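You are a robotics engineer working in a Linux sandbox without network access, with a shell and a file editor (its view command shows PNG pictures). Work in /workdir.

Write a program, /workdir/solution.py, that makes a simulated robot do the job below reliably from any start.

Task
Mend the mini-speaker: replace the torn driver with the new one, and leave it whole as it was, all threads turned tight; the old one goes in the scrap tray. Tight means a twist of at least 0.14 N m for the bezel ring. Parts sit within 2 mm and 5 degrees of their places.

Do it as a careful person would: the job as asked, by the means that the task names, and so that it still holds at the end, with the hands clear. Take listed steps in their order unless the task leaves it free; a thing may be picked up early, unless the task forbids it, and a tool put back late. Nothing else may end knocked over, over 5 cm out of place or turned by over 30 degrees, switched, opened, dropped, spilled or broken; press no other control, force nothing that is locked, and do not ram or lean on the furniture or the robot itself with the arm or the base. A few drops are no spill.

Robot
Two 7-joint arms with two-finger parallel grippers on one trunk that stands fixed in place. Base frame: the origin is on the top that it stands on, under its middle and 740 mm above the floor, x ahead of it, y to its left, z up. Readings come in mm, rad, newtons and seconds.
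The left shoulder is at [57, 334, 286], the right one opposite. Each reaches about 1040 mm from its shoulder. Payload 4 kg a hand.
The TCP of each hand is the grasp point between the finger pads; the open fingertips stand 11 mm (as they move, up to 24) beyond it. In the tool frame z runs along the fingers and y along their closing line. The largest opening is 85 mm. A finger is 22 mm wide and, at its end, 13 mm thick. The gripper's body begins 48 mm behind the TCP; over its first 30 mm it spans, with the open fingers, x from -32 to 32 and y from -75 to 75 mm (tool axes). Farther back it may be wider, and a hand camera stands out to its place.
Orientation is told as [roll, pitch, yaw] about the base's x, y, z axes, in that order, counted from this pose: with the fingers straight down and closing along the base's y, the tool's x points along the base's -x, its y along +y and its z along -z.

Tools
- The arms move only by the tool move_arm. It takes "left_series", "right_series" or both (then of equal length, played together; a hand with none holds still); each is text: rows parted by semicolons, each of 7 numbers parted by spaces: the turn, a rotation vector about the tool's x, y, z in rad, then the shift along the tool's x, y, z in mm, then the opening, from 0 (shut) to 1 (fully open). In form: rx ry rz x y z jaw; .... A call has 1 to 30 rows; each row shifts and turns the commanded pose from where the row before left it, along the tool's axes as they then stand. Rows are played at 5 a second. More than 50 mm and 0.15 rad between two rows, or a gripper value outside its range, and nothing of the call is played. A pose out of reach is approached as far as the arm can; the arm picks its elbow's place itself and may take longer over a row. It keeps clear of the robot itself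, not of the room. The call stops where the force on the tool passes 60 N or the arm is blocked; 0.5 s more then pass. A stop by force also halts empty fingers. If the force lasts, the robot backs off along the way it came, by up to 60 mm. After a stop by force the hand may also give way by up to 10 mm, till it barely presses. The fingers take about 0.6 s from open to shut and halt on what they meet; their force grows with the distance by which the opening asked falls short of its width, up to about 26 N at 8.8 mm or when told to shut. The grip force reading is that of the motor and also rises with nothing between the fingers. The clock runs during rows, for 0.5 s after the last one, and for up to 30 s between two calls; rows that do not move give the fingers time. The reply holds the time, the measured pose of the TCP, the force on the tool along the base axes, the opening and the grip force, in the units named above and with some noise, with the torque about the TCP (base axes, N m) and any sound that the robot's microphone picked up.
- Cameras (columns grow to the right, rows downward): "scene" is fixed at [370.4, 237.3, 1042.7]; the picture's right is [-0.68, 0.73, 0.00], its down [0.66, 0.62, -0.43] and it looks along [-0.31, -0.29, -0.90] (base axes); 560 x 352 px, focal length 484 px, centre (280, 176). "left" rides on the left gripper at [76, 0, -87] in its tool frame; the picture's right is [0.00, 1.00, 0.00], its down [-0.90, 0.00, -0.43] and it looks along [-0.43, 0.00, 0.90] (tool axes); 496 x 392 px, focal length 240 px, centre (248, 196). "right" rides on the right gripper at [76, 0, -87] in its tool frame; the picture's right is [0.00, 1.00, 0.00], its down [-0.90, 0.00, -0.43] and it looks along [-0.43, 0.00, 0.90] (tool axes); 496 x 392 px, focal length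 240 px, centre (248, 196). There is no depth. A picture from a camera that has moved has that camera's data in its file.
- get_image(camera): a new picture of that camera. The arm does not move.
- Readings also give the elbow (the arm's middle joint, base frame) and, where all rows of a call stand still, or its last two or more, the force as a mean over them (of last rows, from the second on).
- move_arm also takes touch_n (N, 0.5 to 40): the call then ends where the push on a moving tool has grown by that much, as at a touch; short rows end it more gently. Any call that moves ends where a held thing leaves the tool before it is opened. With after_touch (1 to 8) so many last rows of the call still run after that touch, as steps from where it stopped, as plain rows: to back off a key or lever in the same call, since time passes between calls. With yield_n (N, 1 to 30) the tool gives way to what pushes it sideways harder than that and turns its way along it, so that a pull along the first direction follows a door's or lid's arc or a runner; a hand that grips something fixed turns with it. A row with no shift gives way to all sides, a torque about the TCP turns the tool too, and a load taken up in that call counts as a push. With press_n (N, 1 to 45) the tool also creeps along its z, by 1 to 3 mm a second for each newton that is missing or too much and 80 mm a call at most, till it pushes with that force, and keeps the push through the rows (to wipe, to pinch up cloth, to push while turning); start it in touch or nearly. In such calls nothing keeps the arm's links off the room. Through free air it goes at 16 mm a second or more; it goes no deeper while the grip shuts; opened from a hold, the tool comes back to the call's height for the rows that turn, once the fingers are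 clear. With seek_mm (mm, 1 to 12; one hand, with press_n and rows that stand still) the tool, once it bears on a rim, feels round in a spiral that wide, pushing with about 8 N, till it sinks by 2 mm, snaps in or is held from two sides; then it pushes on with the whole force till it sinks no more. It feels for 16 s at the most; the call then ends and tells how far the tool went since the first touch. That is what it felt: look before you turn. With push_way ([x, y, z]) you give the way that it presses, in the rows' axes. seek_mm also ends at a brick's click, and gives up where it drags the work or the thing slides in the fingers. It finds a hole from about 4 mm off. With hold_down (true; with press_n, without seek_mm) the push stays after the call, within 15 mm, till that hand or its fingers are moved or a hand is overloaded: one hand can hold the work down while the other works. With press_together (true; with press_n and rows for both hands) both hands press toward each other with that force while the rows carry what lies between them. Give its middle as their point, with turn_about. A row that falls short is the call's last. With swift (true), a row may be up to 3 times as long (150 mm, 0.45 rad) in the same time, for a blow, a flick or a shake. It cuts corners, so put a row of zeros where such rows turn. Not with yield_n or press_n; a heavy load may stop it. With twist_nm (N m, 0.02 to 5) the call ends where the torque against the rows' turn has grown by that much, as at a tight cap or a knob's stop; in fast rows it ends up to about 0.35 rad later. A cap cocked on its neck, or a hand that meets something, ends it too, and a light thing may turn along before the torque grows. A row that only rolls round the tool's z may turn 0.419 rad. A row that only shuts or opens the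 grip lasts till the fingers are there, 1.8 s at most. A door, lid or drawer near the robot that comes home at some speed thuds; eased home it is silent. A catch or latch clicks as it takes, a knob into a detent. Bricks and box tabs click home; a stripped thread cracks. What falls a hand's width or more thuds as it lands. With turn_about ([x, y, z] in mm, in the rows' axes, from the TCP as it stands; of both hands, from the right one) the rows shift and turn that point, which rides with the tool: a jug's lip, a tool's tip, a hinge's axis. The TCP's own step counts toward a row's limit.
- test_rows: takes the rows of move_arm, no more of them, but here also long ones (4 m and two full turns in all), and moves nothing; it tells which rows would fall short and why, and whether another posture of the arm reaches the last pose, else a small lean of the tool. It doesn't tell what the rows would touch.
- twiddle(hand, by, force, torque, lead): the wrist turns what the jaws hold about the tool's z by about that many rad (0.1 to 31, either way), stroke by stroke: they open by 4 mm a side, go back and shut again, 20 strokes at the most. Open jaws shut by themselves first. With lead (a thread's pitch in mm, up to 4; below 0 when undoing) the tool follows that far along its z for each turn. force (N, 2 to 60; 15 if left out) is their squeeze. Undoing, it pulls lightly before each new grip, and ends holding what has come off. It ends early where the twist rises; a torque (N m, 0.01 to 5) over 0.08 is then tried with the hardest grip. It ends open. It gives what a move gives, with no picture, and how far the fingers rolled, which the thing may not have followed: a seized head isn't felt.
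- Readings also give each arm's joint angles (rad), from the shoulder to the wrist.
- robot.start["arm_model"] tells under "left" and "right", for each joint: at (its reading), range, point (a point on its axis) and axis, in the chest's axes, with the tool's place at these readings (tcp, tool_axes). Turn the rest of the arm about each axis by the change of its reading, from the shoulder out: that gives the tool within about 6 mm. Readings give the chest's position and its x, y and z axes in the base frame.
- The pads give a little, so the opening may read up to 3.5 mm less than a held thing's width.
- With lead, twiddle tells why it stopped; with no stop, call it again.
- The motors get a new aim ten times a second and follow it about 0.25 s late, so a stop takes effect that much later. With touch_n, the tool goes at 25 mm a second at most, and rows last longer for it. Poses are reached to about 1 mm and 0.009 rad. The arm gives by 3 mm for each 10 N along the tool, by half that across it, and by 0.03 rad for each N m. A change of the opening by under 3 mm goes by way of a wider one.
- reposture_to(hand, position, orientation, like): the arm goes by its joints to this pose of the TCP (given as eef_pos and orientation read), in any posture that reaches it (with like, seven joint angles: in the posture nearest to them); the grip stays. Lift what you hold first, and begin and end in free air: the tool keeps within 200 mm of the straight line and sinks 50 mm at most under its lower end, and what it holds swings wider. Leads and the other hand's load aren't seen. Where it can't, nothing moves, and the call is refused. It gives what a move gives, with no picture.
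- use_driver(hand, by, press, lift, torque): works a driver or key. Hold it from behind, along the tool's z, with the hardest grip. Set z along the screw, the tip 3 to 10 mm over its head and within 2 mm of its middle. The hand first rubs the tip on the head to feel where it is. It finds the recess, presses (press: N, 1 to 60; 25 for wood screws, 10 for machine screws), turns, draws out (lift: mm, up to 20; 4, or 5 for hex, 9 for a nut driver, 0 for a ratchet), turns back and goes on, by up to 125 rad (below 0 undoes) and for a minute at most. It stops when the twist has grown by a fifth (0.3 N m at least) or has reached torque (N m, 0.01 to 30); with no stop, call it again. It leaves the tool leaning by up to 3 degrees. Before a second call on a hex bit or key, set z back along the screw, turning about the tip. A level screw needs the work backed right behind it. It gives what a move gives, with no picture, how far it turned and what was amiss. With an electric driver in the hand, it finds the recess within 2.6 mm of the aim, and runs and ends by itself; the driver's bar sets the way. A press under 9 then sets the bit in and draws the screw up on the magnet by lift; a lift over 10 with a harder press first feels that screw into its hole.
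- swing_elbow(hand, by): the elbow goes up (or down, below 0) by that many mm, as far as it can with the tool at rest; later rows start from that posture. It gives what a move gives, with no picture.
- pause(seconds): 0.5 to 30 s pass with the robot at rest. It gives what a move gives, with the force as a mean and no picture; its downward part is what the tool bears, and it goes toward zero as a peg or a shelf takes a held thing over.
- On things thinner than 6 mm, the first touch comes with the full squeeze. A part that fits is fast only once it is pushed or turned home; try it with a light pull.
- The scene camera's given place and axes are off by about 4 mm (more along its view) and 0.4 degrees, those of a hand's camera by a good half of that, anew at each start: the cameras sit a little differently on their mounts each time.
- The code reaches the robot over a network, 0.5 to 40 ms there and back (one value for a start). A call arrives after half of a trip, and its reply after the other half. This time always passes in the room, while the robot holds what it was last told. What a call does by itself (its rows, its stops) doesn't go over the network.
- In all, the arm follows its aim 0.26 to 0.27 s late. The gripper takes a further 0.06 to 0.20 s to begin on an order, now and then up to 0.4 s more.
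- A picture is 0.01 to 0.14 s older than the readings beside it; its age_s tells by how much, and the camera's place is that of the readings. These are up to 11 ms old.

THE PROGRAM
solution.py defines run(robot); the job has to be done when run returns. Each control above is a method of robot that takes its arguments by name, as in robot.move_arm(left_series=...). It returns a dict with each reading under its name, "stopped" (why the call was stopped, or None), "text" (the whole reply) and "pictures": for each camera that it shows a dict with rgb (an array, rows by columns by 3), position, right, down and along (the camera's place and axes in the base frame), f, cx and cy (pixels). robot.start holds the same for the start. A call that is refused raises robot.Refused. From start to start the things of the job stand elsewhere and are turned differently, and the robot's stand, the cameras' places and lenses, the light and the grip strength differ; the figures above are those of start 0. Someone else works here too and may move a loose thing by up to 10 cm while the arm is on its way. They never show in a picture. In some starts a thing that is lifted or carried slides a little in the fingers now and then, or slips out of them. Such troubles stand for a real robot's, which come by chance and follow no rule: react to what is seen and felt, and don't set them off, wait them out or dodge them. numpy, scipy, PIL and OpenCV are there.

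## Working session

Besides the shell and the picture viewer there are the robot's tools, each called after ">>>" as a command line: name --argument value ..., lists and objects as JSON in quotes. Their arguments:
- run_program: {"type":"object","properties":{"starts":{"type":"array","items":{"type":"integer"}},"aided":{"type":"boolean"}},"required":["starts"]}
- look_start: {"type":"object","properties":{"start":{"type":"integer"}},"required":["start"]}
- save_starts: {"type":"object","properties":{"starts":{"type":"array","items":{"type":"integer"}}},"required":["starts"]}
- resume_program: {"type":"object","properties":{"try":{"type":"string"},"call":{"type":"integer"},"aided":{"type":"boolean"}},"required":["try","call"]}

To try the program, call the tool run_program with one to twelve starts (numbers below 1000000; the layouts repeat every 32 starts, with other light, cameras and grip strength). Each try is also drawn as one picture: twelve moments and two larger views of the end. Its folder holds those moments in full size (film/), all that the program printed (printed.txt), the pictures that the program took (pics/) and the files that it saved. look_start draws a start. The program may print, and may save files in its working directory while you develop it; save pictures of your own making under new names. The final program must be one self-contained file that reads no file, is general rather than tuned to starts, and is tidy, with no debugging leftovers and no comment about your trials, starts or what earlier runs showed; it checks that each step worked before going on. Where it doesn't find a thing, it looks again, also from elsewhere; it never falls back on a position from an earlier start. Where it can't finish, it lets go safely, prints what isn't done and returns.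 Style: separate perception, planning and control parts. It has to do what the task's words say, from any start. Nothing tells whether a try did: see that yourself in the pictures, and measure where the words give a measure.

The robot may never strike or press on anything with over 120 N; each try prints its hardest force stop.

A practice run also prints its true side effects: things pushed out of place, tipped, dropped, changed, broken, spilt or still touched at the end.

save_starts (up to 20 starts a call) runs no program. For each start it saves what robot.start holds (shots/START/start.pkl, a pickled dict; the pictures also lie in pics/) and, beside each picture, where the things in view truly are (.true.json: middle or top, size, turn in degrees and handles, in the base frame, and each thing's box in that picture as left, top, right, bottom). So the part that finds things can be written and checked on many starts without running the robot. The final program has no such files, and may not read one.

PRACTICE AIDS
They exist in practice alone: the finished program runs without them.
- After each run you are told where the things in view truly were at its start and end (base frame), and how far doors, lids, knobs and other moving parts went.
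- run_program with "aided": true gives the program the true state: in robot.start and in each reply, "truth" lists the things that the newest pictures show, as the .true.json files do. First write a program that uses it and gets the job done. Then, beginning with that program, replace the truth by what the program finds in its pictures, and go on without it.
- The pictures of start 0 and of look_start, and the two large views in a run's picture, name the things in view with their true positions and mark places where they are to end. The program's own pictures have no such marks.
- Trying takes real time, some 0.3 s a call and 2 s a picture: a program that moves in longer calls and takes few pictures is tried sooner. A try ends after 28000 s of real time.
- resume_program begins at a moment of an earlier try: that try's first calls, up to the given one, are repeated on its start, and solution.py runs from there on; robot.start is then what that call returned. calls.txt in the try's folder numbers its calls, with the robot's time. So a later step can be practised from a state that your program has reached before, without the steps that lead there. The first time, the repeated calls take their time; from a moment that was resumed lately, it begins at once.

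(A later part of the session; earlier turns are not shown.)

```bash
cd /workdir; head -c 29000 src/e_job.py
```

```text
class Worker:
    """Looks, picks and places with one hand, while the other waits out of the way."""

    HOVER = 50.0   # how far over a part the hand stops to look at it

    def __init__(self, robot):
        readings = Readings(robot)
        self.arms = {hand: Arm(readings, hand) for hand in ("left", "right")}
        self.eyes = {hand: Eye(robot.start, hand) for hand in self.arms}
        self.world = World()
        self.load = self.view = None
        self.take(max(self.arms.values(), key=lambda arm: arm.reach.side * arm.pose[1]))

    # ----- choosing the hand

    def take(self, arm):
        self.arm, self.eye = arm, self.eyes[arm.hand]
        self.other = next(other for other in self.arms.values() if other is not arm)
        self.planner = Planner(arm.reach, self.world)
        self.world.idle_arm = self.other.solids()

    def change_hands(self):
        side = self.arm.reach.side
        self.go(pose_at((420.0, 300.0 * side), 420.0, side * math.pi / 2))
        self.take(self.other)

    def ease(self, arm, things):
        """How much reach the arm has to spare for all these things.

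        Over the speaker the hand must be upright; elsewhere it may lean to reach farther in."""
        spares = []
        for thing in things:
            place = self.world.tray.centre if thing is TRAY else self.world.places[thing]
            spare = arm.reach.spare(pose_at(place, 40.0, 0.0))
            spares.append(spare + {SPEAKER: 0.0, TRAY: 125.0}.get(thing, 60.0))
        return min(spares)

    def choose_hand(self, *things, enough=0.0):
        """Changes hands if only the other reaches these things; tells whether one does."""
        self.find(*things)
        own, other = self.ease(self.arm, things), self.ease(self.other, things)
        if own < enough and other > max(own, 0.0):
            self.change_hands()
        return max(own, other) > 0

    # ----- moving and looking

    def go(self, goal, ignore=()):
        arm = self.arm
        points = hand_points(arm.opening, self.load)
        for pose in self.planner.route(arm.pose, goal, points, ignore):
            arm.travel(pose, 30.0 if self.load else 40.0)
            self.check_grip()
        if arm.read("elbow")[2] < 430:
            arm.readings.call("swing_elbow", hand=arm.hand, by=120)

    def check_grip(self):
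        if self.load and self.arm.opening < self.load.width - 12:
            part, self.load = self.load.part, None
            self.world.put(part, None)
            raise Setback(f"the {part.name} slipped from the fingers")

    def look(self):
        """Takes a picture, corrects the world by it and returns the things that it shows."""
        self.arm.rest()
        self.check_grip()
        self.view = self.eye.view(self.arm.picture(), self.arm.opening, self.load)
        return self.world.update(self.view, self.eye.calibrated)

    def lookouts(self):
        """Poses that overlook the table, the nearer side first, and last one over the speaker."""
        side = math.copysign(1.0, self.arm.pose[1])
        for x, y, z, pitch in ((250, 110, 315, 0.5), (250, -110, 315, 0.5), (330, 0, 320, 0.3),
                               (170, 0, 260, 0.4)):
            yield pose_at((x, side * y), z, 0.3 * self.arm.reach.side, pitch=pitch)
        if self.world.places.get(SPEAKER) is not None:
            poses = self.planner.poses_over(self.world.places[SPEAKER], 150.0, self.arm.opening)
            yield from poses[len(poses) // 2:][:1]

    def missing(self, things):
        places = {**self.world.places, TRAY: self.world.tray}
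        return [thing for thing in things if thing in places and places[thing] is None]

    def find(self, *things):
        """Looks for things from one lookout after the other, until their places are known."""
        for lookout in self.lookouts():
            if not self.missing(things):
                return
            with suppress(Setback):
                self.go(lookout)
            self.look()
        for thing in self.missing(things):
            raise Setback(f"the {getattr(thing, 'name', thing)} was not found")

    def survey(self):
        self.change_hands()
        for lookout in itertools.islice(self.lookouts(), 2):
            self.go(lookout)
            self.look()

    def calibrate(self, part):
        """Looks at a part from several sides and heights to learn how the camera is mounted."""
        if self.eye.calibrated:
            return
        sightings = []
        for rise, share in ((115, 0.0), (115, 1.0), (45, 1.0), (45, 0.5), (45, 0.0)):
            self.find(part)
            poses = self.planner.poses_over(self.world.places[part],
                                            self.world.height_of(part) + rise, self.arm.opening)
            if len(poses):
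                self.go(poses[round(share * (len(poses) - 1))])
                if part in self.look():
                    sightings.append((self.view, self.world.places[part]))
        if len(sightings) < 3 or not self.eye.calibrate(sightings, self.world.shape_of(part), 0.0,
                                                        self.world.solids([part])):
            raise Setback("the hand's camera could not be calibrated")
        self.look()

    def hover_over(self, thing, plan):
        """Goes to the pose that plan gives for the thing's place, until it is seen to be there."""
        for _ in range(4):
            self.find(thing)
            place = self.world.places[thing]
            self.go(plan(place))
            if thing not in self.look():
                self.world.places[thing] = None
            elif distance(self.world.places[thing], place) < 6:
                return self.world.places[thing]
        raise Setback(f"the {thing.name} could not be seen from close by")

    # ----- picking

    def pick(self, part):
        """Grips a part, on the speaker or where it stands, and lifts it clear."""
        arm, world = self.arm, self.world
        seated = part in world.stack
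        holder = SPEAKER if seated else part
        leans = (0.0,) if holder is SPEAKER else (0.0, 0.17, -0.17, 0.34, -0.34)
        self.calibrate(holder)

        def foot_at(place):
            if holder is SPEAKER:
                return np.append(place[:2], part.seat) + world.misfits.get(part, 0.0)
            return place

        def grip_at(place):
            return self.planner.grip_pose(part, foot_at(place), arm.pose[5], [holder], leans)

        arm.set_jaw(grip_opening(part))
        place = self.hover_over(holder, lambda place: raised(grip_at(place), self.HOVER))
        grip = grip_at(place)
        self.go(raised(grip, self.HOVER))
        if arm.move(raised(grip, 3.0), touch_n=5) or arm.home_in(grip):
            raise Setback(f"the fingers met something beside the {part.name}")
        arm.set_jaw(0.0)
        if abs(arm.opening - 2 * part.radius) > 3.5:
            arm.set_jaw(grip_opening(part))
            raise Setback(f"the fingers did not close on the {part.name}")
        axes = tool_axes(arm.pose)
        foot = (foot_at(place) - arm.pose[:3]) @ axes
        self.load = Load(part, foot * [1, 0, 1], axes[2] * [1, 0, 1], arm.opening)
        if seated and part is RING and self.lifts_speaker(grip):
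            self.let_go()
            world.ring_fast = True
            raise Setback("the ring is still on its thread")
        world.take_up(part)
        arm.ease_up(grip, grip[2] + max(part.lead_in * seated + 4.0, 6.0) - arm.pose[2])
        note("picked", part.name, arm.opening)
        self.check_grip()

    def lifts_speaker(self, line):
        """Lifts the load a little. If the speaker comes along, sets it down and tells so."""
        arm, low = self.arm, self.arm.pose[2]
        arm.ease_up(line, 6.0)
        weight = arm.weight()
        note("weight", weight)
        if weight < 0.6 * SPEAKER_WEIGHT:
            return False
        arm.feel_down(line, low - 3.0)
        return True

    # ----- placing

    def let_go(self):
        """Opens the fingers around the load; returns where its foot then is."""
        arm, load = self.arm, self.load
        arm.set_jaw(release_opening(load.part))
        self.load = None
        return arm.pose[:3] + tool_axes(arm.pose) @ load.foot

    def draw_off(self, part, pose):
        """Draws the open fingers up from a part, and looks at it."""
        self.arm.ease_up(pose, part.height - part.tips + 2)
        self.arm.travel(raised(pose, self.HOVER))
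        return self.look()

    def set_down(self, pose):
        """Lowers the load until it stands, about at this pose, and lets go of it."""
        arm, part = self.arm, self.load.part
        self.go(raised(pose, 20.0))
        touched = arm.feel_down(pose, pose[2] - 7.0, step=5.0)
        self.check_grip()
        note("set down", part.name, arm.pose[2] - pose[2], touched)
        self.world.put(part, self.let_go())
        if part not in self.draw_off(part, at_height(pose, arm.pose[2])):
            self.world.put(part, None)

    def lay_aside(self, also_for=None):
        self.set_down(self.planner.aside_pose(self.load, self.arm.pose, self.arm.pose[5], also_for))

    def lay_in_tray(self):
        world = self.world
        for _ in range(4):
            self.find(TRAY)
            before = world.tray
            pose = self.planner.scrap_pose(self.load, self.arm.pose[5])
            self.go(raised(pose, 75.0))
            if TRAY not in self.look():
                world.tray = None
            elif distance(world.tray.centre, before.centre) < 8:
                self.set_down(pose)
                return
        raise Setback("the tray could not be seen from close by")

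    def seat(self):
        """Lowers the load into its seat on the speaker."""
        arm, world, part = self.arm, self.world, self.load.part

        def pose_over(place):
            foot = np.append(place[:2], part.seat)
            return self.planner.seating_pose(self.load, foot, arm.pose[5])

        rise = 75.0 if part is RING else 55.0
        place = self.hover_over(SPEAKER, lambda place: raised(pose_over(place), rise))
        pose = pose_over(place)
        self.go(raised(pose, part.lead_in + 16), [SPEAKER])
        touched = (arm.feel_down(pose, pose[2] + part.lead_in + 2)
                   or arm.home_in(raised(pose, part.lead_in + 2))
                   or arm.feel_down(pose, pose[2] - 7.0))
        note("seat", part.name, arm.pose[:3] - pose[:3], arm.push, arm.opening)
        self.check_grip()
        # A part that touches early may just have slid down in the fingers.
        early = arm.pose[2] - pose[2]
        is_in = early < 2.0 or (self.lifts_speaker(pose) if part is RING else early < MOST_SLIDE)
        if not (touched and is_in):
            arm.ease_up(pose, max(pose[2] + part.lead_in + MOST_SLIDE - arm.pose[2], 6.0))
            world.misfits[part] = np.zeros(3)
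            raise Setback(f"the {part.name} does not go into its seat")
        self.let_go()
        world.stack.append(part)
        self.draw_off(part, at_height(pose, arm.pose[2]))
        self.find(SPEAKER)
        world.check_seat(self.view, part)
        if part not in world.stack or part in world.misfits:
            raise Setback(f"the {part.name} does not sit right")

    def make_room(self, turn):
        """Moves the speaker a little, if the hand has no room there to give its ring this turn."""
        arm, world = self.arm, self.world
        self.find(SPEAKER)
        place = self.planner.roomier_place(world.places[SPEAKER] * [1, 1, 0], turn)
        if place is not None:
            note("hand", arm.hand, "mount", self.eye.error, "shift to", place)
            self.pick(SPEAKER)
            poses = self.planner.setting_poses(self.load, place)
            pose = poses[np.abs(poses[:, 5] - arm.pose[5]).argmin()]
            arm.travel(raised(pose, 5.0), 10.0)
            arm.feel_down(pose, pose[2] - 3.0)
            self.check_grip()
            world.places[SPEAKER] = self.let_go() * [1, 1, 0]
            self.draw_off(SPEAKER, pose)

    def recover(self):
        """After a setback: frees the hand from where it is, and takes a fresh look."""
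        arm = self.arm
        with suppress(Setback):
            self.check_grip()
        arm.travel(at_height(arm.pose, max(arm.pose[2] + 10.0, 150.0)), 15.0)
        if not self.load:
            arm.set_jaw(FULL_OPENING)
        self.look()

    def withdraw(self):
        """Sets down what is still held, and takes the hand clear."""
        arm = self.arm
        if self.load:
            with suppress(Trouble):
                self.lay_aside()
        if self.load:
            arm.feel_down(arm.pose, 15.0, step=7.0)
            self.let_go()
        self.go(at_height(arm.pose, max(arm.pose[2], 200.0)))


class RingTurner:
    """Turns the ring in strokes, with the fingertips pressing on its top face."""

    LIGHT_PRESS = 14.0
    FIRM_PRESS = 38.0
    FREE_TWIST = 0.10    # a ring that runs free takes less than this
    PROOF_TWIST = 0.17   # the twist that is asked for, and a margin
    MOST_TWIST = 0.30
    FREE_RUN = THREAD_LENGTH - 1.2   # up to here the ring runs free
    OVERRUN = 2.2        # turned beyond the thread's end, to be sure that the ring is off
    PLAY = 0.06          # the hand gives by less than this turn under the proof twist
    MOST_STROKES = 30

    def __init__(self, worker):
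        self.worker = worker
        self.tight_height = None
        self.depth = THREAD_LENGTH   # how far the ring is turned down its thread
        self.resisted = False        # whether the last turn ended at its twist

    @property
    def arm(self):
        return self.worker.arm

    def touch(self, sense):
        """Sets the fingertips on the ring for a stroke (sense 1 unscrews, -1 screws down).

        Returns the turn that there is room for."""
        worker, tips = self.worker, tip_length(TURNING_OPENING)
        worker.choose_hand(SPEAKER)
        worker.calibrate(SPEAKER)
        if self.depth > 3.0:
            worker.make_room(1.0)
        arm = self.arm

        def stroke(place):
            low, high = worker.planner.turning_range(place)
            if high - low < 0.3:
                raise Setback("the hand has no room to turn the ring")
            # A stroke that screws down leaves room to turn back a little.
            first, last = (low, high) if sense > 0 else (max(high - 0.35, (low + high) / 2), low)
            return pose_at(place, SPEAKER.height + place[2] + tips, first), abs(last - first)

        if arm.jaw != TURNING_OPENING:
            arm.set_jaw(TURNING_OPENING)
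        place = worker.hover_over(SPEAKER, lambda place: raised(stroke(place)[0], 18.0 - place[2]))
        line, room = stroke(place)
        worker.go(raised(line, 15.0), [SPEAKER])
        if not (arm.feel_down(line, line[2] + 4.0, 6.0) or arm.home_in(raised(line, 3.5))
                or arm.feel_down(line, line[2] - 6.0)):
            raise Setback("the fingertips do not find the ring")
        self.gauge()
        note("ring", place, room)
        return room

    def gauge(self):
        """Presses lightly, and corrects the count of the turns by the ring's height."""
        self.arm.press(self.LIGHT_PRESS)
        height = self.arm.pose[2]
        self.tight_height = self.tight_height or height
        depth = THREAD_LENGTH - (height - self.tight_height) / THREAD_PITCH * 2 * math.pi
        note("gauge", self.depth, depth, _ST.get('th', 0.0))
        self.depth = float(np.clip(self.depth, depth - 2.8, depth + 2.8))

    def turn(self, angle, press, step, twist=None):
        """Presses and turns; returns how far."""
        if abs(angle) < 0.05:
            return 0.0
        self.arm.press(press)
        turned, self.resisted = self.arm.turn(angle, step, twist)
        self.depth -= turned
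        note("turned", turned, self.resisted, self.arm.read("moment")[2], self.depth, _ST.get("th", 0.0), self.arm.read("wrist_force"), self.arm.opening)
        return abs(turned)

    def let_off(self):
        """Takes the fingertips off the ring; if they slid down beside it, they open first."""
        self.arm.press(4.0)
        if self.arm.opening > 2 * RING.radius - 6:
            self.arm.set_jaw(grip_opening(RING))
        self.arm.lift_off()

    def unscrew(self):
        if self.depth < 1.0:
            # A ring that has only just taken comes off only after it was turned down a little.
            self.turn(-min(self.touch(-1), 1.5), self.LIGHT_PRESS, 0.2)
            self.let_off()
        for _ in range(self.MOST_STROKES):
            room = self.touch(1)
            if self.depth > self.FREE_RUN:
                room -= self.turn(min(room, 1.3), self.FIRM_PRESS, 0.1)
                if self.arm.twist > self.FREE_TWIST:
                    self.depth = THREAD_LENGTH
            if self.depth <= self.FREE_RUN:
                self.turn(min(room, self.depth + self.OVERRUN), self.LIGHT_PRESS, 0.2)
            self.let_off()
            if self.depth < 0.2 - self.OVERRUN:
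                self.depth = 0.0
                return
        raise Trouble("the ring does not come loose")

    def screw_tight(self):
        for _ in range(self.MOST_STROKES):
            room, self.resisted = self.touch(-1), False
            free_run = np.clip(self.FREE_RUN - self.depth, 0, room)
            room -= self.turn(-free_run, self.LIGHT_PRESS, 0.2, self.FREE_TWIST)
            snug = self.resisted or self.depth > self.FREE_RUN - 0.1
            tight = snug and room > 0.6 and self.pull_home(room)
            self.let_off()
            if tight:
                return
        raise Trouble("the ring does not get tight")

    def pull_home(self, room):
        """Turns the ring slowly up to its stop; tells whether it is then tight."""
        self.turn(-min(room - 0.3, 2.6), self.FIRM_PRESS, 0.04, self.PROOF_TWIST)
        if not (self.resisted or self.arm.twist > self.PROOF_TWIST):
            return False
        self.turn(-0.3, self.FIRM_PRESS, 0.04, self.MOST_TWIST)
        if not self.holds():
            return False
        self.gauge()
        if self.depth < self.FREE_RUN - 1.0:
            raise Trouble("the ring jams before it is down")
        return True

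    def holds(self):
        """Whether the ring stands the asked twist both ways: first back, and last home."""
        back = self.turn(0.35, self.FIRM_PRESS, 0.02, self.PROOF_TWIST)
        if not self.resisted:
            return False
        if back > self.PLAY:
            # The thread binds only after some slack, so the ring is set well past that slack.
            self.turn(0.08, self.FIRM_PRESS, 0.02)
            self.arm.rest(15)
        home = self.turn(-0.2, self.FIRM_PRESS, 0.02, self.PROOF_TWIST)
        note("NOTE holds", back, home, self.resisted, _ST.get('th', 0.0))
        return self.resisted and home < self.PLAY


class Repair:
    """The steps of the job, in their order."""

    MOST_SETBACKS = 10
    MOST_STEPS = 50

    def __init__(self, robot):
        self.worker = Worker(robot)
        self.world = self.worker.world
        self.turner = RingTurner(self.worker)
        self.prepared = self.tight = False

    def open_steps(self):
        """What is still to do, judged from how things now stand."""
        world, load = self.world, self.worker.load
        closed = TORN_DRIVER in world.stack

        def is_in_the_way(part):
            at_hand = part in world.stack or (load and load.part is part)
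            return at_hand and (closed or part in world.misfits)

        steps = [
            (not self.prepared, "find the parts", self.prepare),
            (is_in_the_way(RING) and world.ring_fast, "unscrew the bezel ring", self.unscrew),
            *[(is_in_the_way(part), f"lay the {part.name} aside", partial(self.bring, part, None))
              for part in (RING, CAP, NEW_DRIVER)],
            (NEW_DRIVER not in world.stack and not world.in_tray(TORN_DRIVER),
             "scrap the torn driver", partial(self.bring, TORN_DRIVER, TRAY)),
            *[(closed or part not in world.stack, f"fit the {part.name}",
               partial(self.bring, part, SPEAKER)) for part in (NEW_DRIVER, CAP, RING)],
            (not self.tight, "screw the bezel ring tight", self.screw_tight)]
        return [(name, step) for is_open, name, step in steps if is_open]

    def work(self):
        setbacks = 0
        for _ in range(self.MOST_STEPS):
            if not self.open_steps():
                return
            name, step = self.open_steps()[0]
            try:
                step()
                note("done", name)
            except Setback:
                setbacks += 1
                if setbacks > self.MOST_SETBACKS:
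                    raise
                with suppress(Setback):
                    self.worker.recover()
        raise Trouble("the work makes no headway")

    def prepare(self):
        worker = self.worker
        if worker.load:
            worker.lay_aside()
        if not self.world.tray:
            worker.survey()
        worker.choose_hand(SPEAKER, NEW_DRIVER, TRAY, enough=25.0)
        worker.calibrate(SPEAKER)
        worker.make_room(2.2)
        self.prepared = True

    def bring(self, part, target):
        """Carries a part to the speaker or the tray, or with no target lays it aside."""
        worker = self.worker
        if not worker.load:
            worker.find(part)
            source = SPEAKER if part in self.world.stack else part
            if not worker.choose_hand(source, target or source):
                worker.choose_hand(source)
                worker.pick(part)
                worker.lay_aside(also_for=worker.other.reach)
                return
            worker.pick(part)
        {None: worker.lay_aside, TRAY: worker.lay_in_tray, SPEAKER: worker.seat}[target]()

    def unscrew(self):
        self.turner.unscrew()
        self.world.ring_fast = False

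    def screw_tight(self):
        self.turner.screw_tight()
        self.tight = True


def run(robot):
    repair = Repair(robot)
    try:
        repair.work()
    except (Trouble, robot.Refused) as trouble:
        undone = "; ".join(name for name, _ in repair.open_steps())
        print(f"Stopped: {trouble}. Not done: {undone}.")
    with suppress(Trouble, robot.Refused):
        repair.worker.withdraw()
```

```bash
cd /workdir; tail -c +29001 src/e_job.py
```

```text
(no output)
```

```bash
cd /workdir; cat src/b_see.py
```

```text
# =============================================================================
# Perception
# =============================================================================

TABLE_COLOUR = np.array([0.845, 1.0, 0.865], np.float32)
FULL_CONTRAST = {"light": 0.16, "green": 0.04, "teal": 0.10}
GOOD_FIT = 0.72
FAIR_FIT = 0.6
SEAT_TOLERANCE = 1.8
CLOSE_VIEW = 310.0
WORK_AREA = (np.array([150.0, 0.0]), (220.0, 350.0))   # middle and half sides


def colour_cues(rgb):
    """Brightness, and how much greener and bluer than grey each pixel is."""
    red, green, blue = np.moveaxis(rgb, -1, 0)
    return {"light": (red + green + blue) / 3, "green": green - (red + blue) / 2,
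            "teal": blue - red}


def balanced(rgb):
    """The picture scaled so that the table, its greenest large surface, has its known colour."""
    rgb = np.asarray(rgb, np.float32)
    small = cv2.blur(rgb, (5, 5))[::4, ::4]
    cues = colour_cues(small)
    green = cues["green"] / (cues["light"] + 1)
    plain = (cues["light"] > 25) & (np.abs(cues["teal"]) < 0.3 * cues["light"]) & (green < 0.35)
    if plain.sum() < 50:
        return rgb / 128
    table = plain & (green > np.percentile(green[plain], 90) - 0.04)
    return rgb * TABLE_COLOUR / np.median(small[table], axis=0)


def colour_classes(rgb):
    """For each colour of the job, a picture of where it shows."""
    rgb = cv2.GaussianBlur(rgb, (0, 0), 0.8)
    cues = colour_cues(rgb)
    light = cues["light"]
    green, teal = cues["green"] / (light + 0.04), cues["teal"] / (light + 0.04)
    red, rest = rgb[..., 0], rgb[..., 1:].max(axis=-1)
    yellow = rgb[..., 1] - rgb[..., 2]
    return {"table": (green > 0.085) & (green < 0.3) & (np.abs(teal) < 0.16) & (light > 0.2),
            "dark": (light < 0.62) & (green < 0.11) & (np.abs(teal) < 0.2),
            "metal": (light > 0.4) & (green < 0.1) & (np.abs(teal) < 0.15),
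            "teal": teal > 0.2,
            "brown": (teal < -0.2) & (green < 0.1) & (red < 1.75 * rest + 0.05),
            "red": (red > 1.25 * rest + 0.04) & (yellow < 0.3 * (red - rest))}


class Camera(NamedTuple):
    position: np.ndarray
    axes: np.ndarray    # rows: right, down, along
    focal: float
    centre: np.ndarray

    def project(self, points):
        local = (points - self.position) @ self.axes.T
        return self.centre + self.focal * local[..., :2] / np.maximum(local[..., 2:], 1.0)

    def remounted(self, error):
        """The camera shifted (3 values) and turned (3 values) along its own axes."""
        turn = Rotation.from_rotvec(error[3:]).as_matrix()
        return self._replace(position=self.position + error[:3] @ self.axes,
                             axes=turn.T @ self.axes)

    def in_frame(self, origin, axes):
        """The same camera, told in another frame."""
        return self._replace(position=(self.position - origin) @ axes, axes=self.axes @ axes)


def camera_of(picture):
    return Camera(np.array(picture["position"], float),
                  np.array([picture[key] for key in ("right", "down", "along")], float),
                  picture["f"], np.array([picture["cx"], picture["cy"]]) - 0.5)


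class View:
    """A picture with its camera, its colour cues and what the hand hides in it."""

    def __init__(self, rgb, camera):
        rgb = balanced(rgb)
        self.camera = camera
        self.cues = colour_cues(cv2.GaussianBlur(rgb, (0, 0), 0.6))
        self.classes = colour_classes(rgb)
        self.clear = np.ones(rgb.shape[:2], np.uint8)

    def hide(self, pixels):
        """Marks all that lies between these pixels as hidden."""
        outline = cv2.convexHull(np.clip(pixels, -4000, 4000).round().astype(np.int32))
        cv2.fillConvexPoly(self.clear, outline, 0)
        cv2.polylines(self.clear, [outline], True, 0, 5)

    def lookup(self, layer, pixels):
        """The layer's values at the nearest pixels; zero outside the picture."""
        columns, rows = np.moveaxis(np.rint(pixels).astype(int), -1, 0)
        inside = (rows >= 3) & (columns >= 3) & (rows < layer.shape[0] - 3) \
            & (columns < layer.shape[1] - 3)
        return layer[rows * inside, columns * inside] * inside

    def sample(self, cue, pixels):
        return ndimage.map_coordinates(self.cues[cue], [pixels[..., 1], pixels[..., 0]],
                                       order=1, mode="nearest")

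    def sees(self, points, solids=()):
        """Which points are in the picture, with neither the hand nor a solid before them."""
        seen = self.lookup(self.clear, self.camera.project(points)) > 0
        if solids:
            shares = np.linspace(0.0, 1.0, 28)[1:].reshape(-1, *[1] * points.ndim) ** 1.5
            rays = points + shares * (self.camera.position - points)
            for solid in solids:
                seen &= solid.gap(rays).min(axis=0) > 1.0
        return seen


class Rim(NamedTuple):
    """A circular edge of a part. Going outward in the picture, its cue rises or falls."""
    radius: float
    height: float
    cue: str
    rise: int
    side: int = 0        # it shows all round (0), only facing the camera (1) or only behind (-1)
    sharp: bool = True   # exact enough to measure by


class Band(NamedTuple):
    """A circle on a part's surface that has one colour."""
    radius: float
    height: float
    colour: str
    side: int = 0


class Shape(NamedTuple):
    """How a round thing looks. Its blinds are cylinders (radius, foot, top) that hide marks."""
    rims: tuple
    bands: tuple
    blinds: tuple = ()


DRIVER_RIMS = (Rim(18.65, 27.0, "light", 1), Rim(23.5, 24.0, "green", 1, -1, sharp=False))
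SHAPES = {
    RING: Shape((Rim(19.7, 30.0, "green", -1), Rim(29.4, 29.3, "green", 1)),
                (Band(22.5, 30.0, "metal"), Band(26.5, 30.0, "metal"))),
    CAP: Shape((Rim(23.7, 10.0, "light", 1, -1), Rim(23.7, 0.0, "light", 1, 1)),
               (Band(3.0, 10.0, "dark"), Band(12.0, 10.0, "dark"), Band(21.5, 10.0, "dark"))),
    NEW_DRIVER: Shape(DRIVER_RIMS + (Rim(4.2, 22.0, "light", -1, sharp=False),),
                      (Band(10.0, 25.0, "dark"), Band(15.0, 26.0, "dark"))),
    TORN_DRIVER: Shape(DRIVER_RIMS[:1] + (Rim(15.8, 26.0, "light", -1, sharp=False),),
                       (Band(3.0, 25.0, "brown"), Band(21.5, 25.0, "brown"))),
    SPEAKER: Shape((Rim(19.7, 76.0, "light", 1), Rim(29.4, 75.3, "green", 1),
                    Rim(29.5, 45.5, "teal", 1, 1, sharp=False)),
                   (Band(8.0, 74.0, "dark"), Band(14.0, 74.0, "dark"), Band(24.5, 76.0, "metal"),
                    Band(29.5, 30.0, "teal", 1))),
}
# The speaker without its ring, whatever else is on it.
OPEN_BODY = Shape((Rim(29.5, 46.0, "teal", -1), Rim(25.0, 46.0, "teal", 1, 1)),
                  (Band(27.3, 46.0, "teal"),),
                  ((25.0, 46.0, 54.0), (24.0, 54.0, 73.0)))
# The ring with the dark cap showing through it.
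RING_ON_CAP = Shape((Rim(19.7, 30.0, "light", 1), Rim(29.4, 29.3, "green", 1)),
                    (Band(8.0, 25.0, "dark"), Band(24.5, 30.0, "metal")))


def mark_points(mark, shape, feet, eye, count):
    """Points of a rim or band for each foot place, and which of them the shape itself shows."""
    angles = np.linspace(0, 2 * math.pi, count, endpoint=False)
    outward = np.stack([np.cos(angles), np.sin(angles), np.zeros(count)], axis=1)
    offsets = mark.radius * outward + [0, 0, mark.height]
    points = feet[..., None, :] + offsets
    sight = eye - points
    slope = sight[..., :2] / np.maximum(sight[..., 2:], 1.0)
    facing = (slope * outward[:, :2]).sum(axis=-1)
    shown = {0: np.ones_like(facing, bool), 1: facing > 0.08, -1: facing < 0.0}[mark.side]
    for radius, foot, top in shape.blinds:
        if mark.radius > radius + 0.5:
            nearest = -mark.radius * facing / ((slope ** 2).sum(axis=-1) + 1e-9)
            climb = np.clip(nearest, foot - mark.height, top - mark.height)
            passing = np.linalg.norm(offsets[:, :2] + climb[..., None] * slope, axis=-1)
            shown &= passing > radius + 1.2
    return points, outward, shown


def shares_of(values, shown):
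    """Mean of the values that are shown, and a weight that falls where few are."""
    count = shown.sum(axis=-1)
    return (values * shown).sum(axis=-1) / np.maximum(count, 1), \
        np.minimum(count / shown.shape[-1] / 0.3, 1.0)


def weighted_mean(shares):
    values, weights = np.array(shares).swapaxes(0, 1)
    return (values * weights).sum(axis=0) / np.maximum(weights.sum(axis=0), 0.6 * len(shares))


def band_shares(view, shape, feet, solids=()):
    shares = []
    for band in shape.bands:
        points, _, shown = mark_points(band, shape, feet, view.camera.position, 14)
        right = view.lookup(view.classes[band.colour], view.camera.project(points))
        shares.append(shares_of(right, shown & view.sees(points, solids)))
    return shares


def rim_shares(view, shape, feet, reach):
    """How well the contrast across each rim fits, judged from reach inside and outside it."""
    shares = []
    for rim in shape.rims:
        points, outward, shown = mark_points(rim, shape, feet, view.camera.position, 24)
        inner, outer = (view.camera.project(points + way * reach * outward) for way in (-1, 1))
        light = view.sample("light", inner) + view.sample("light", outer) + 0.1
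        contrast = rim.rise * (view.sample(rim.cue, outer) - view.sample(rim.cue, inner)) / light
        shares.append(shares_of(np.clip(contrast / FULL_CONTRAST[rim.cue], -1, 1),
                                shown & view.sees(points)))
    return shares


class Trace(NamedTuple):
    """Where the points of a rim were found in a picture."""
    offsets: np.ndarray   # the points, from the part's foot
    pixels: np.ndarray
    normals: np.ndarray
    looked_for: float     # share of the rim that was in sight
    found: float          # share of the rim that was found

    def misses(self, camera, foot):
        pixels = camera.project(foot + self.offsets)
        return ((pixels - self.pixels) * self.normals).sum(axis=1)


def trace_rim(view, shape, rim, foot, reach, solids):
    """Looks across a rim, reach pixels to either side, for the edge that it makes."""
    count = 72
    camera = view.camera.in_frame(foot, np.eye(3))
    offsets, outward, shown = mark_points(rim, shape, np.zeros(3), camera.position, count)
    shown &= view.sees(foot + offsets, solids)
    pixels = camera.project(offsets)
    along = np.roll(pixels, -1, axis=0) - np.roll(pixels, 1, axis=0)
    along /= np.linalg.norm(along, axis=1, keepdims=True) + 1e-9
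    normals = along[:, ::-1] * [1, -1]
    normals *= np.sign(((camera.project(offsets + outward) - pixels) * normals).sum())

    across = np.arange(-reach - 1.5, reach + 1.6, 0.5)
    grid = pixels[:, None, None] + across[:, None, None] * normals[:, None, None] \
        + np.array([-1.0, 0.0, 1.0])[:, None] * along[:, None, None]
    profile = view.sample(rim.cue, grid).mean(axis=2)
    light = 2 * view.sample("light", grid).mean(axis=(1, 2)) + 0.1
    slope = rim.rise * (profile[:, 4:] - profile[:, :-4])
    peak = slope[:, 1:-1].argmax(axis=1) + 1
    before, top, after = (slope[np.arange(count), peak + step] for step in (-1, 0, 1))
    found = shown & (top >= np.maximum(before, after)) \
        & (top / light > 0.3 * FULL_CONTRAST[rim.cue])
    shift = across[peak + 2] + 0.25 * (after - before) / np.maximum(2 * top - before - after, 1e-6)
    return Trace(offsets[found], (pixels + shift[:, None] * normals)[found], normals[found],
                 shown.mean(), found.mean())


def robust_fit(misses, start, spread, rounds=6):
    """The values near start (give or take spread) for which the misses, in pixels, are least."""
    values, spread = np.array(start, float), np.array(spread, float)
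    for _ in range(rounds):
        now = misses(values)
        slopes = np.stack([(misses(values + step) - now) / 1e-3
                           for step in 1e-3 * np.diag(spread)], axis=1)
        weights = 1.0 / (1.0 + (now / 0.5) ** 2)
        normal = slopes.T @ (slopes * weights[:, None]) + np.eye(len(values))
        pull = slopes.T @ (weights * now) + (values - start) / spread
        values = values - spread * np.linalg.solve(normal, pull)
    return values


class Sighting(NamedTuple):
    foot: np.ndarray
    quality: float   # 1 where every mark of the shape is seen in its place


def fit_quality(view, shape, foot, solids):
    traces = [trace_rim(view, shape, rim, foot, 1.0 if rim.sharp else 2.0, solids)
              for rim in shape.rims]
    rims = [(t.found / max(t.looked_for, 1e-3), min(t.looked_for / 0.3, 1.0)) for t in traces]
    return float(min(weighted_mean(rims),
                     0.2 + weighted_mean(band_shares(view, shape, foot, solids))))


def measure(view, shape, foot, solids, height_spread):
    """Fits a shape that is known to be within a few pixels of this foot place."""
    height = foot[2]
    for reach in (3.5, 2.0, 1.5):
        traces = [trace_rim(view, shape, rim, foot, reach, solids)
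                  for rim in shape.rims if rim.sharp]
        foot = robust_fit(
            lambda place: np.concatenate([t.misses(view.camera, place) for t in traces]),
            [foot[0], foot[1], height], [10.0, 10.0, height_spread])
    return Sighting(foot, fit_quality(view, shape, foot, solids))


def grid_around(centre, span, step):
    ticks = [np.arange(-half, half + step / 2, step) for half in np.broadcast_to(span, 2)]
    return np.stack(np.meshgrid(*ticks, indexing="ij"), axis=-1) + centre[:2]


def search(view, shape, feet, solids, height_spread):
    """Sightings of a shape at or near any of these foot places, the best first."""
    colour = weighted_mean(band_shares(view, shape, feet))
    likely = np.argsort(-colour)[:4000]
    feet = feet[likely]
    score = colour[likely] + 2 * weighted_mean(rim_shares(view, shape, feet, 2.0))
    sightings = []
    while len(sightings) < 4 and score.max() > 1.0:
        foot = feet[score.argmax()]
        score[np.linalg.norm(feet - foot, axis=1) < 12] = 0
        sightings.append(measure(view, shape, foot, solids, height_spread))
    return sorted(sightings, key=lambda sighting: -sighting.quality)


def find_tray(view, solids):
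    """The red tray, as the rectangle that covers most red and least else; None if not seen."""
    step = 2.5
    places = grid_around(*WORK_AREA, step)
    points = np.dstack([places, np.full(places.shape[:2], TRAY_HEIGHT)])
    seen = view.sees(points)
    red = view.lookup(view.classes["red"], view.camera.project(points)) & seen
    near = ndimage.binary_dilation(red, iterations=16) & seen
    seen[near] = view.sees(points[near], solids)
    evidence = np.where(red, 1.0, -1.0).astype(np.float32) * seen
    window = grid_around(np.zeros(2), 85.0, step)
    best_score, best = 0.0, None
    for turn in np.arange(0, math.pi, math.pi / 36):
        cover = Tray(np.zeros(2), TRAY_SIZE, turn, TRAY_HEIGHT).inset(window) > 0
        scores = cv2.filter2D(evidence, -1, cover.astype(np.float32) / cover.sum(),
                              borderType=cv2.BORDER_CONSTANT)
        if scores.max() > best_score:
            best_score = scores.max()
            best = Tray(places[scores > best_score - 0.005].mean(axis=0), TRAY_SIZE, turn,
                        TRAY_HEIGHT)
    return best if best_score > 0.4 else None


class Eye:
    """One hand's camera, and the error of its mount."""

    MOUNT_SPREAD = (3.0, 3.0, 6.0, 0.005, 0.005, 0.005)

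    def __init__(self, start, hand):
        pose = np.array([*start[f"{hand}_eef_pos"], *start[f"{hand}_orientation"]], float)
        self.in_tool = camera_of(start["pictures"][hand]).in_frame(pose[:3], tool_axes(pose))
        self.error = np.zeros(6)
        self.calibrated = False

    def view(self, picture, opening, load):
        """The picture as a view of the room, in which the hand and its load are marked."""
        view = View(picture["rgb"], camera_of(picture).remounted(self.error))
        camera = self.in_tool.remounted(self.error)
        for box in hand_boxes(opening)[:7]:
            view.hide(camera.project(np.array(list(itertools.product(*box)), float)))
        if load:
            view.hide(camera.project(load.rims([0, load.part.height])))
        return view

    def calibrate(self, sightings, shape, height, solids):
        """Finds the mount's error from (view, foot) pairs of one thing that stood still.

        Tells whether the views then agree on the thing's place."""
        traced = [(view.camera, trace_rim(view, shape, rim, foot, 1.5, solids))
                  for view, foot in sightings for rim in shape.rims if rim.sharp]

        def misses(values):
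            foot = np.append(values[6:], height)
            return [trace.misses(camera.remounted(values[:6]), foot) for camera, trace in traced]

        place = np.mean([foot[:2] for _, foot in sightings], axis=0)
        values = robust_fit(lambda values: np.concatenate(misses(values)),
                            [*np.zeros(6), *place], [*self.MOUNT_SPREAD, 20.0, 20.0], rounds=20)
        if max(np.abs(miss).mean() for miss in misses(values) if len(miss) > 15) < 0.9:
            self.error, self.calibrated = self.error + values[:6], True
        return self.calibrated


class TableMap:
    """Where the table was seen bare, and where something unknown stands on it."""

    STEP = 5.0
    SLOPE = 2.2       # unknown things are taken to rise this steeply, as the leaflet does
    TALLEST = 275.0

    def __init__(self):
        self.places = grid_around(np.array([200.0, 0.0]), (400.0, 500.0), self.STEP)
        self.bare = np.zeros(self.places.shape[:2], bool)
        self.covered = np.zeros_like(self.bare)
        self.explained = np.zeros_like(self.bare)
        self.depth = np.full(self.bare.shape, 1000.0)

    def note(self, view, solids, tray):
        points = np.dstack([self.places, np.zeros(self.bare.shape)])
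        framed = view.sees(points)
        green = view.lookup(view.classes["table"], view.camera.project(points)) & framed
        self.bare |= green
        rest = framed & ~self.bare
        shaded = np.zeros_like(rest)
        shaded[rest] = ~view.sees(points[rest], solids)
        shaded = ndimage.binary_dilation(shaded, iterations=2)
        self.explained |= shaded
        self.covered |= rest & ~shaded
        if tray:
            self.explained |= tray.inset(points) > -10
            self.covered &= tray.inset(points) <= -10
        unknown = ~self.bare & (self.covered | ~self.explained)
        unknown = ndimage.binary_opening(unknown, np.ones((4, 4)), border_value=1)
        self.depth = self.STEP * (ndimage.distance_transform_edt(unknown)
                                  - ndimage.distance_transform_edt(~unknown))

    def at(self, layer, points):
        cells = np.rint((points[..., :2] - self.places[0, 0]) / self.STEP).astype(int)
        cells = np.clip(cells, 0, np.array(layer.shape) - 1)
        return layer[cells[..., 0], cells[..., 1]]

    def gap(self, points):
        over = points[..., 2] - self.SLOPE * self.at(self.depth, points)
        return np.maximum(over / math.hypot(1, self.SLOPE), points[..., 2] - self.TALLEST)

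    def bare_radius(self, points):
        """How far around these places the table is bare."""
        bare = ndimage.binary_closing(self.bare, np.ones((3, 3)))
        return self.at(self.STEP * ndimage.distance_transform_edt(bare), points)


class World:
    """What is known about the things on the table; each new picture corrects it."""

    def __init__(self):
        self.stack = [TORN_DRIVER, CAP, RING]              # on the speaker, from below
        self.places = {SPEAKER: None, NEW_DRIVER: None}    # feet of the loose things, if known
        self.misfits = {}          # parts that missed their seats, with how far they are off
        self.ring_fast = True      # whether the ring is on its thread
        self.tray = None
        self.table = TableMap()
        self.idle_arm = []

    def take_up(self, part):
        self.places.pop(part, None)
        if part in self.stack:
            self.stack.remove(part)

    def put(self, part, foot):
        """Notes that a part stands loose with its foot here, or with None that it is lost."""
        self.take_up(part)
        self.misfits.pop(part, None)
        self.places[part] = foot

    def height_of(self, part):
        if part is not SPEAKER:
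            return part.height
        return self.stack[-1].seat + self.stack[-1].height if self.stack else NECK_HEIGHT

    def shape_of(self, part):
        return OPEN_BODY if part is SPEAKER and RING not in self.stack else SHAPES[part]

    def solids(self, ignore=()):
        solids = [Cylinder(foot[:2], part.radius, foot[2] + self.height_of(part))
                  for part, foot in self.places.items() if foot is not None and part not in ignore]
        return [*ROBOT_BODY, *solids, *([self.tray] if self.tray else [])]

    def obstacles(self, ignore=()):
        return [*self.solids(ignore), self.table, *self.idle_arm]

    def in_tray(self, part):
        foot = self.places.get(part)
        return foot is not None and self.tray is not None and self.tray.inset(foot) > 15

    def floor(self, centre, span):
        """Places on the table or in the tray, within span of a centre."""
        places = grid_around(centre, span, 2.5).reshape(-1, 2)
        inside = self.tray.inset(places) > 0 if self.tray else np.zeros(len(places))
        return np.column_stack([places, TRAY_FLOOR * inside])

    def sight(self, view, part, feet, height_spread):
        """The part's foot, if it is seen standing free near one of these places."""
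        solids = self.solids([part])
        for foot, quality in search(view, self.shape_of(part), feet, solids, height_spread):
            free = all(solid.gap(foot) > part.radius - 12 for solid in solids)
            if quality > GOOD_FIT and free:
                return foot
        return None

    def fit_on_speaker(self, view, part):
        """The best sighting of a part near its seat, with its foot told from that seat."""
        seat = np.append(self.places[SPEAKER][:2], part.seat)
        shape, solids = RING_ON_CAP if part is RING else SHAPES[part], self.solids([SPEAKER])
        sightings = [measure(view, shape, np.append(spot, part.seat), solids, 1.5)
                     for spot in grid_around(seat, 5.0, 5.0).reshape(-1, 2)]
        return max((Sighting(foot - seat, quality - 0.02 * distance(foot, seat))
                    for foot, quality in sightings), key=lambda sighting: sighting.quality)

    def check_seat(self, view, part):
        """Notes how a part sits on the speaker. Unless it is seen there closely, it is lost."""
        self.put(part, None)
        speaker = self.places[SPEAKER]
        if speaker is None or np.linalg.norm(view.camera.position - speaker) > CLOSE_VIEW:
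            return
        offset, quality = self.fit_on_speaker(view, part)
        beneath = self.fit_on_speaker(view, self.stack[-1]).quality if self.stack else 0.0
        note("seated", part.name, offset, quality, beneath)
        if quality > max(beneath, FAIR_FIT):
            self.take_up(part)
            self.stack.append(part)
            self.ring_fast |= part is RING
            if math.hypot(*offset[:2]) > SEAT_TOLERANCE or offset[2] > 2.5:
                self.misfits[part] = offset

    def follow(self, view, part, height_spread):
        """Corrects a part's place from a view, and tells whether it shows there."""
        foot = self.places[part]
        if foot is not None:
            top = Cylinder(foot, part.radius, foot[2] + self.height_of(part)).top_rim()
            in_sight = view.sees(top, self.solids([part])).mean()
            if in_sight < 0.3:
                return False
            foot = self.sight(view, part, self.floor(foot, 10.0), height_spread)
            if foot is None and in_sight < 0.9:
                return False
        if foot is None:
            foot = self.sight(view, part, self.floor(*WORK_AREA), height_spread)
        self.places[part] = foot
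        return foot is not None

    def update(self, view, calibrated):
        """Corrects the places from a view, and returns the things that it shows."""
        seen = set()
        for part in [part for part, foot in self.places.items() if foot is None]:
            if part is not SPEAKER and self.height_of(SPEAKER) <= part.seat + part.lead_in:
                self.check_seat(view, part)
        tray = find_tray(view, [solid for solid in self.solids() if solid is not self.tray])
        if tray:
            self.tray = tray
            seen.add(TRAY)
        for part in self.places:
            on_thread = part is SPEAKER and RING in self.stack
            if self.follow(view, part, 6.0 if not calibrated else 2.0 if on_thread else 0.05):
                seen.add(part)
        self.table.note(view, self.solids(), self.tray)
        return seen
```

```bash
cd /workdir; cat dev/sm.py dev/sub.py dev/tr.sh dev/post.py; ls runs | tail -20; sh dev/tr.sh 039_start18 330 700 230 | head -60
```

```text
import sys,re,glob,pickle,numpy as np
v='-v' in sys.argv
for f in sorted([f for a in sys.argv[1:] if a!='-v' for f in glob.glob(f'runs/{a}*')],key=lambda f:(f[:8],int(f.split('start')[-1]))):
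    try: lines=open(f+'/notes.txt').read().split('\n')
    except OSError: continue
    o=[]; tight=[]
    for l in lines:
        l=l.strip(); t=l.split(' ')[0]
        if 'TROUBLE' in l or 'SHORT' in l or 'NOTE' in l: o.append(l[:260])
        for m in re.finditer(r'(MOVED [^\]]*\]->\[[^\]]*\]|TILT [^\]]*\] \d+|TRUE [^\]]*\])',l):
            if not(m[1].startswith('TILT') and 'LOAD' in l) and (not o or m[1] not in ' '.join(o)): o.append(t+' '+m[1])
        if v and re.search(r' (seat|seated|load) ',l): o.append(l[:200])
        m=re.search(r'turned (\S+) (True|False) \[.*, (\S+)\] (\S+)',l)
        if m: tight.append('%s%s/%s/%s'%(m[1],'!' if m[2]=='True' else '',m[3],m[4]))
    print(f[5:],'|',' '.join(tight[-5:]))
    for l in o: print('    ',re.sub(r'\s+',' ',l))
def sub(f,a,b):
    f='/workdir/src/'+{'a':'a_head','b':'b_see','c':'c_plan','d':'d_arm','e':'e_job'}[f]+'.py' if len(f)==1 else f
    s=open(f).read(); assert s.count(a)==1,(f,a,s.count(a)); open(f,'w').write(s.replace(a,b))
# tr.sh run t0 t1
awk -v a=$2 -v b=$3 '$1>=a && $1<=b' runs/$1/trace.txt | sed "s/{'touch_n': \(.\)}/T\1/; s/stopped in row/row/; s/(.* hand): //; s/{}//; s/, / /g" | cut -c1-${4:-150}
import glob,re,sys,numpy as np
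for f in sorted(f for a in sys.argv[1:] for f in glob.glob('runs/%s*/trace.txt'%a)):
    Q=[];T=[];H=[];Z=[]
    for l in open(f):
        m=re.search(r'^(\S+) (.) \[.*?, .*?, (.*?)\].* q \[(.*?)\]',l)
        if m: Q.append([float(x) for x in m[4].split()]); T.append(float(m[1])); H.append(m[2]); Z.append(float(m[3]))
    if not Q: continue
    Q=np.array(Q); bad=(Q[:,1]<-0.1)|(np.abs(Q[:,[0,2,4]]).max(1)>2.4)|(np.abs(Q[:,2])>1.2)
    if bad.any(): k=np.flatnonzero(bad); print(f[5:-10],bad.sum(),'t',T[k[0]],T[k[-1]],H[k[0]],Z[k[0]],Q[k[0]],Q[k[-1]])
035_start10
035_start11
035_start12
035_start13
035_start7
036_start15
036_start16
036_start17
036_start19
036_start22
037_start14
037_start3
037_start4
037_start8
038_start14
038_start18
038_start3
038_start4
039_start14
039_start18
330.6 l [245.0 90.4 108.8] [-0.028 -0.007 0.005] F [0.5 -0.5 -0.4] M -0.04 w 46.7 el 553 q [ 3.1 -0.9  1.6  2.3  1.1  1.1  1. ] T3  
331.4 l [245.3 90.3 107.6] [-0.027 -0.007 0.007] F [-0.7 0.1 -0.7] M 0.02 w 46.7 el 555 q [ 3.1 -0.9  1.6  2.3  1.1  1.1  1. ] T3  
332.1 l [245.2 90.4 108.2] [-0.028 -0.007 0.005] F [0.1 0.3 0.0] M 0.0 w 46.7 el 566 q [ 3.1 -0.9  1.7  2.3  1.1  1.   1.1] T3  
333.4 l [245.1 90.8 106.1] [-0.028 -0.007 0.014] F [-0.7 0.5 -1.3] M 0.0 w 46.7 el 562 q [ 3.1 -0.9  1.6  2.3  1.1  1.1  1. ] T3  
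334.1 l [245.3 90.8 106.2] [-0.028 -0.007 0.016] F [0.0 -0.4 -1.2] M 0.0 w 46.7 el 562 q [ 3.1 -0.9  1.6  2.3  1.1  1.1  1. ] T3  
335.1 l [244.8 91.9 104.1] [-0.028 -0.007 0.005] F [0.3 -0.6 -0.7] M 0.01 w 46.7 el 541 q [ 3.1 -0.9  1.6  2.3  1.1  1.1  1. ] T3  
336.2 l [243.9 93.1 102.0] [-0.033 0.0 0.007] F [0.5 -0.4 -0.1] M -0.01 w 46.7 el 544 q [ 3.1 -0.9  1.6  2.3  1.1  1.1  1. ] T3  
337.0 l [244.6 92.1 101.7] [-0.032 0.0 0.007] F [0.0 0.1 -0.6] M 0.03 w 46.7 el 536 q [ 3.1 -1.   1.6  2.3  1.1  1.1  1. ] T3  
338.1 l [245.9 91.9 101.1] [-0.032 0.0 0.007] F [0.2 -0.4 -0.8] M -0.03 w 46.7 el 548 q [ 3.1 -0.9  1.6  2.3  1.1  1.1  1. ] T3  
338.9 l [246.6 91.2 101.2] [-0.038 -0.005 0.016] F [0.3 0.7 -0.7] M 0.0 w 46.7 el 556 q [ 3.1 -0.9  1.7  2.3  1.1  1.   1. ] T3  
339.6 l [246.6 91.3 101.2] [-0.038 -0.005 0.016] F [-0.3 0.5 0.2] M -0.03 w 46.7 el 556 q [ 3.1 -0.9  1.7  2.3  1.1  1.   1. ] T3  
340.4 l [247.5 90.3 101.1] [-0.038 -0.005 0.016] F [-0.3 0.0 -0.3] M 0.0 w 46.7 el 553 q [ 3.1 -0.9  1.7  2.3  1.1  1.   1. ] T3  
```

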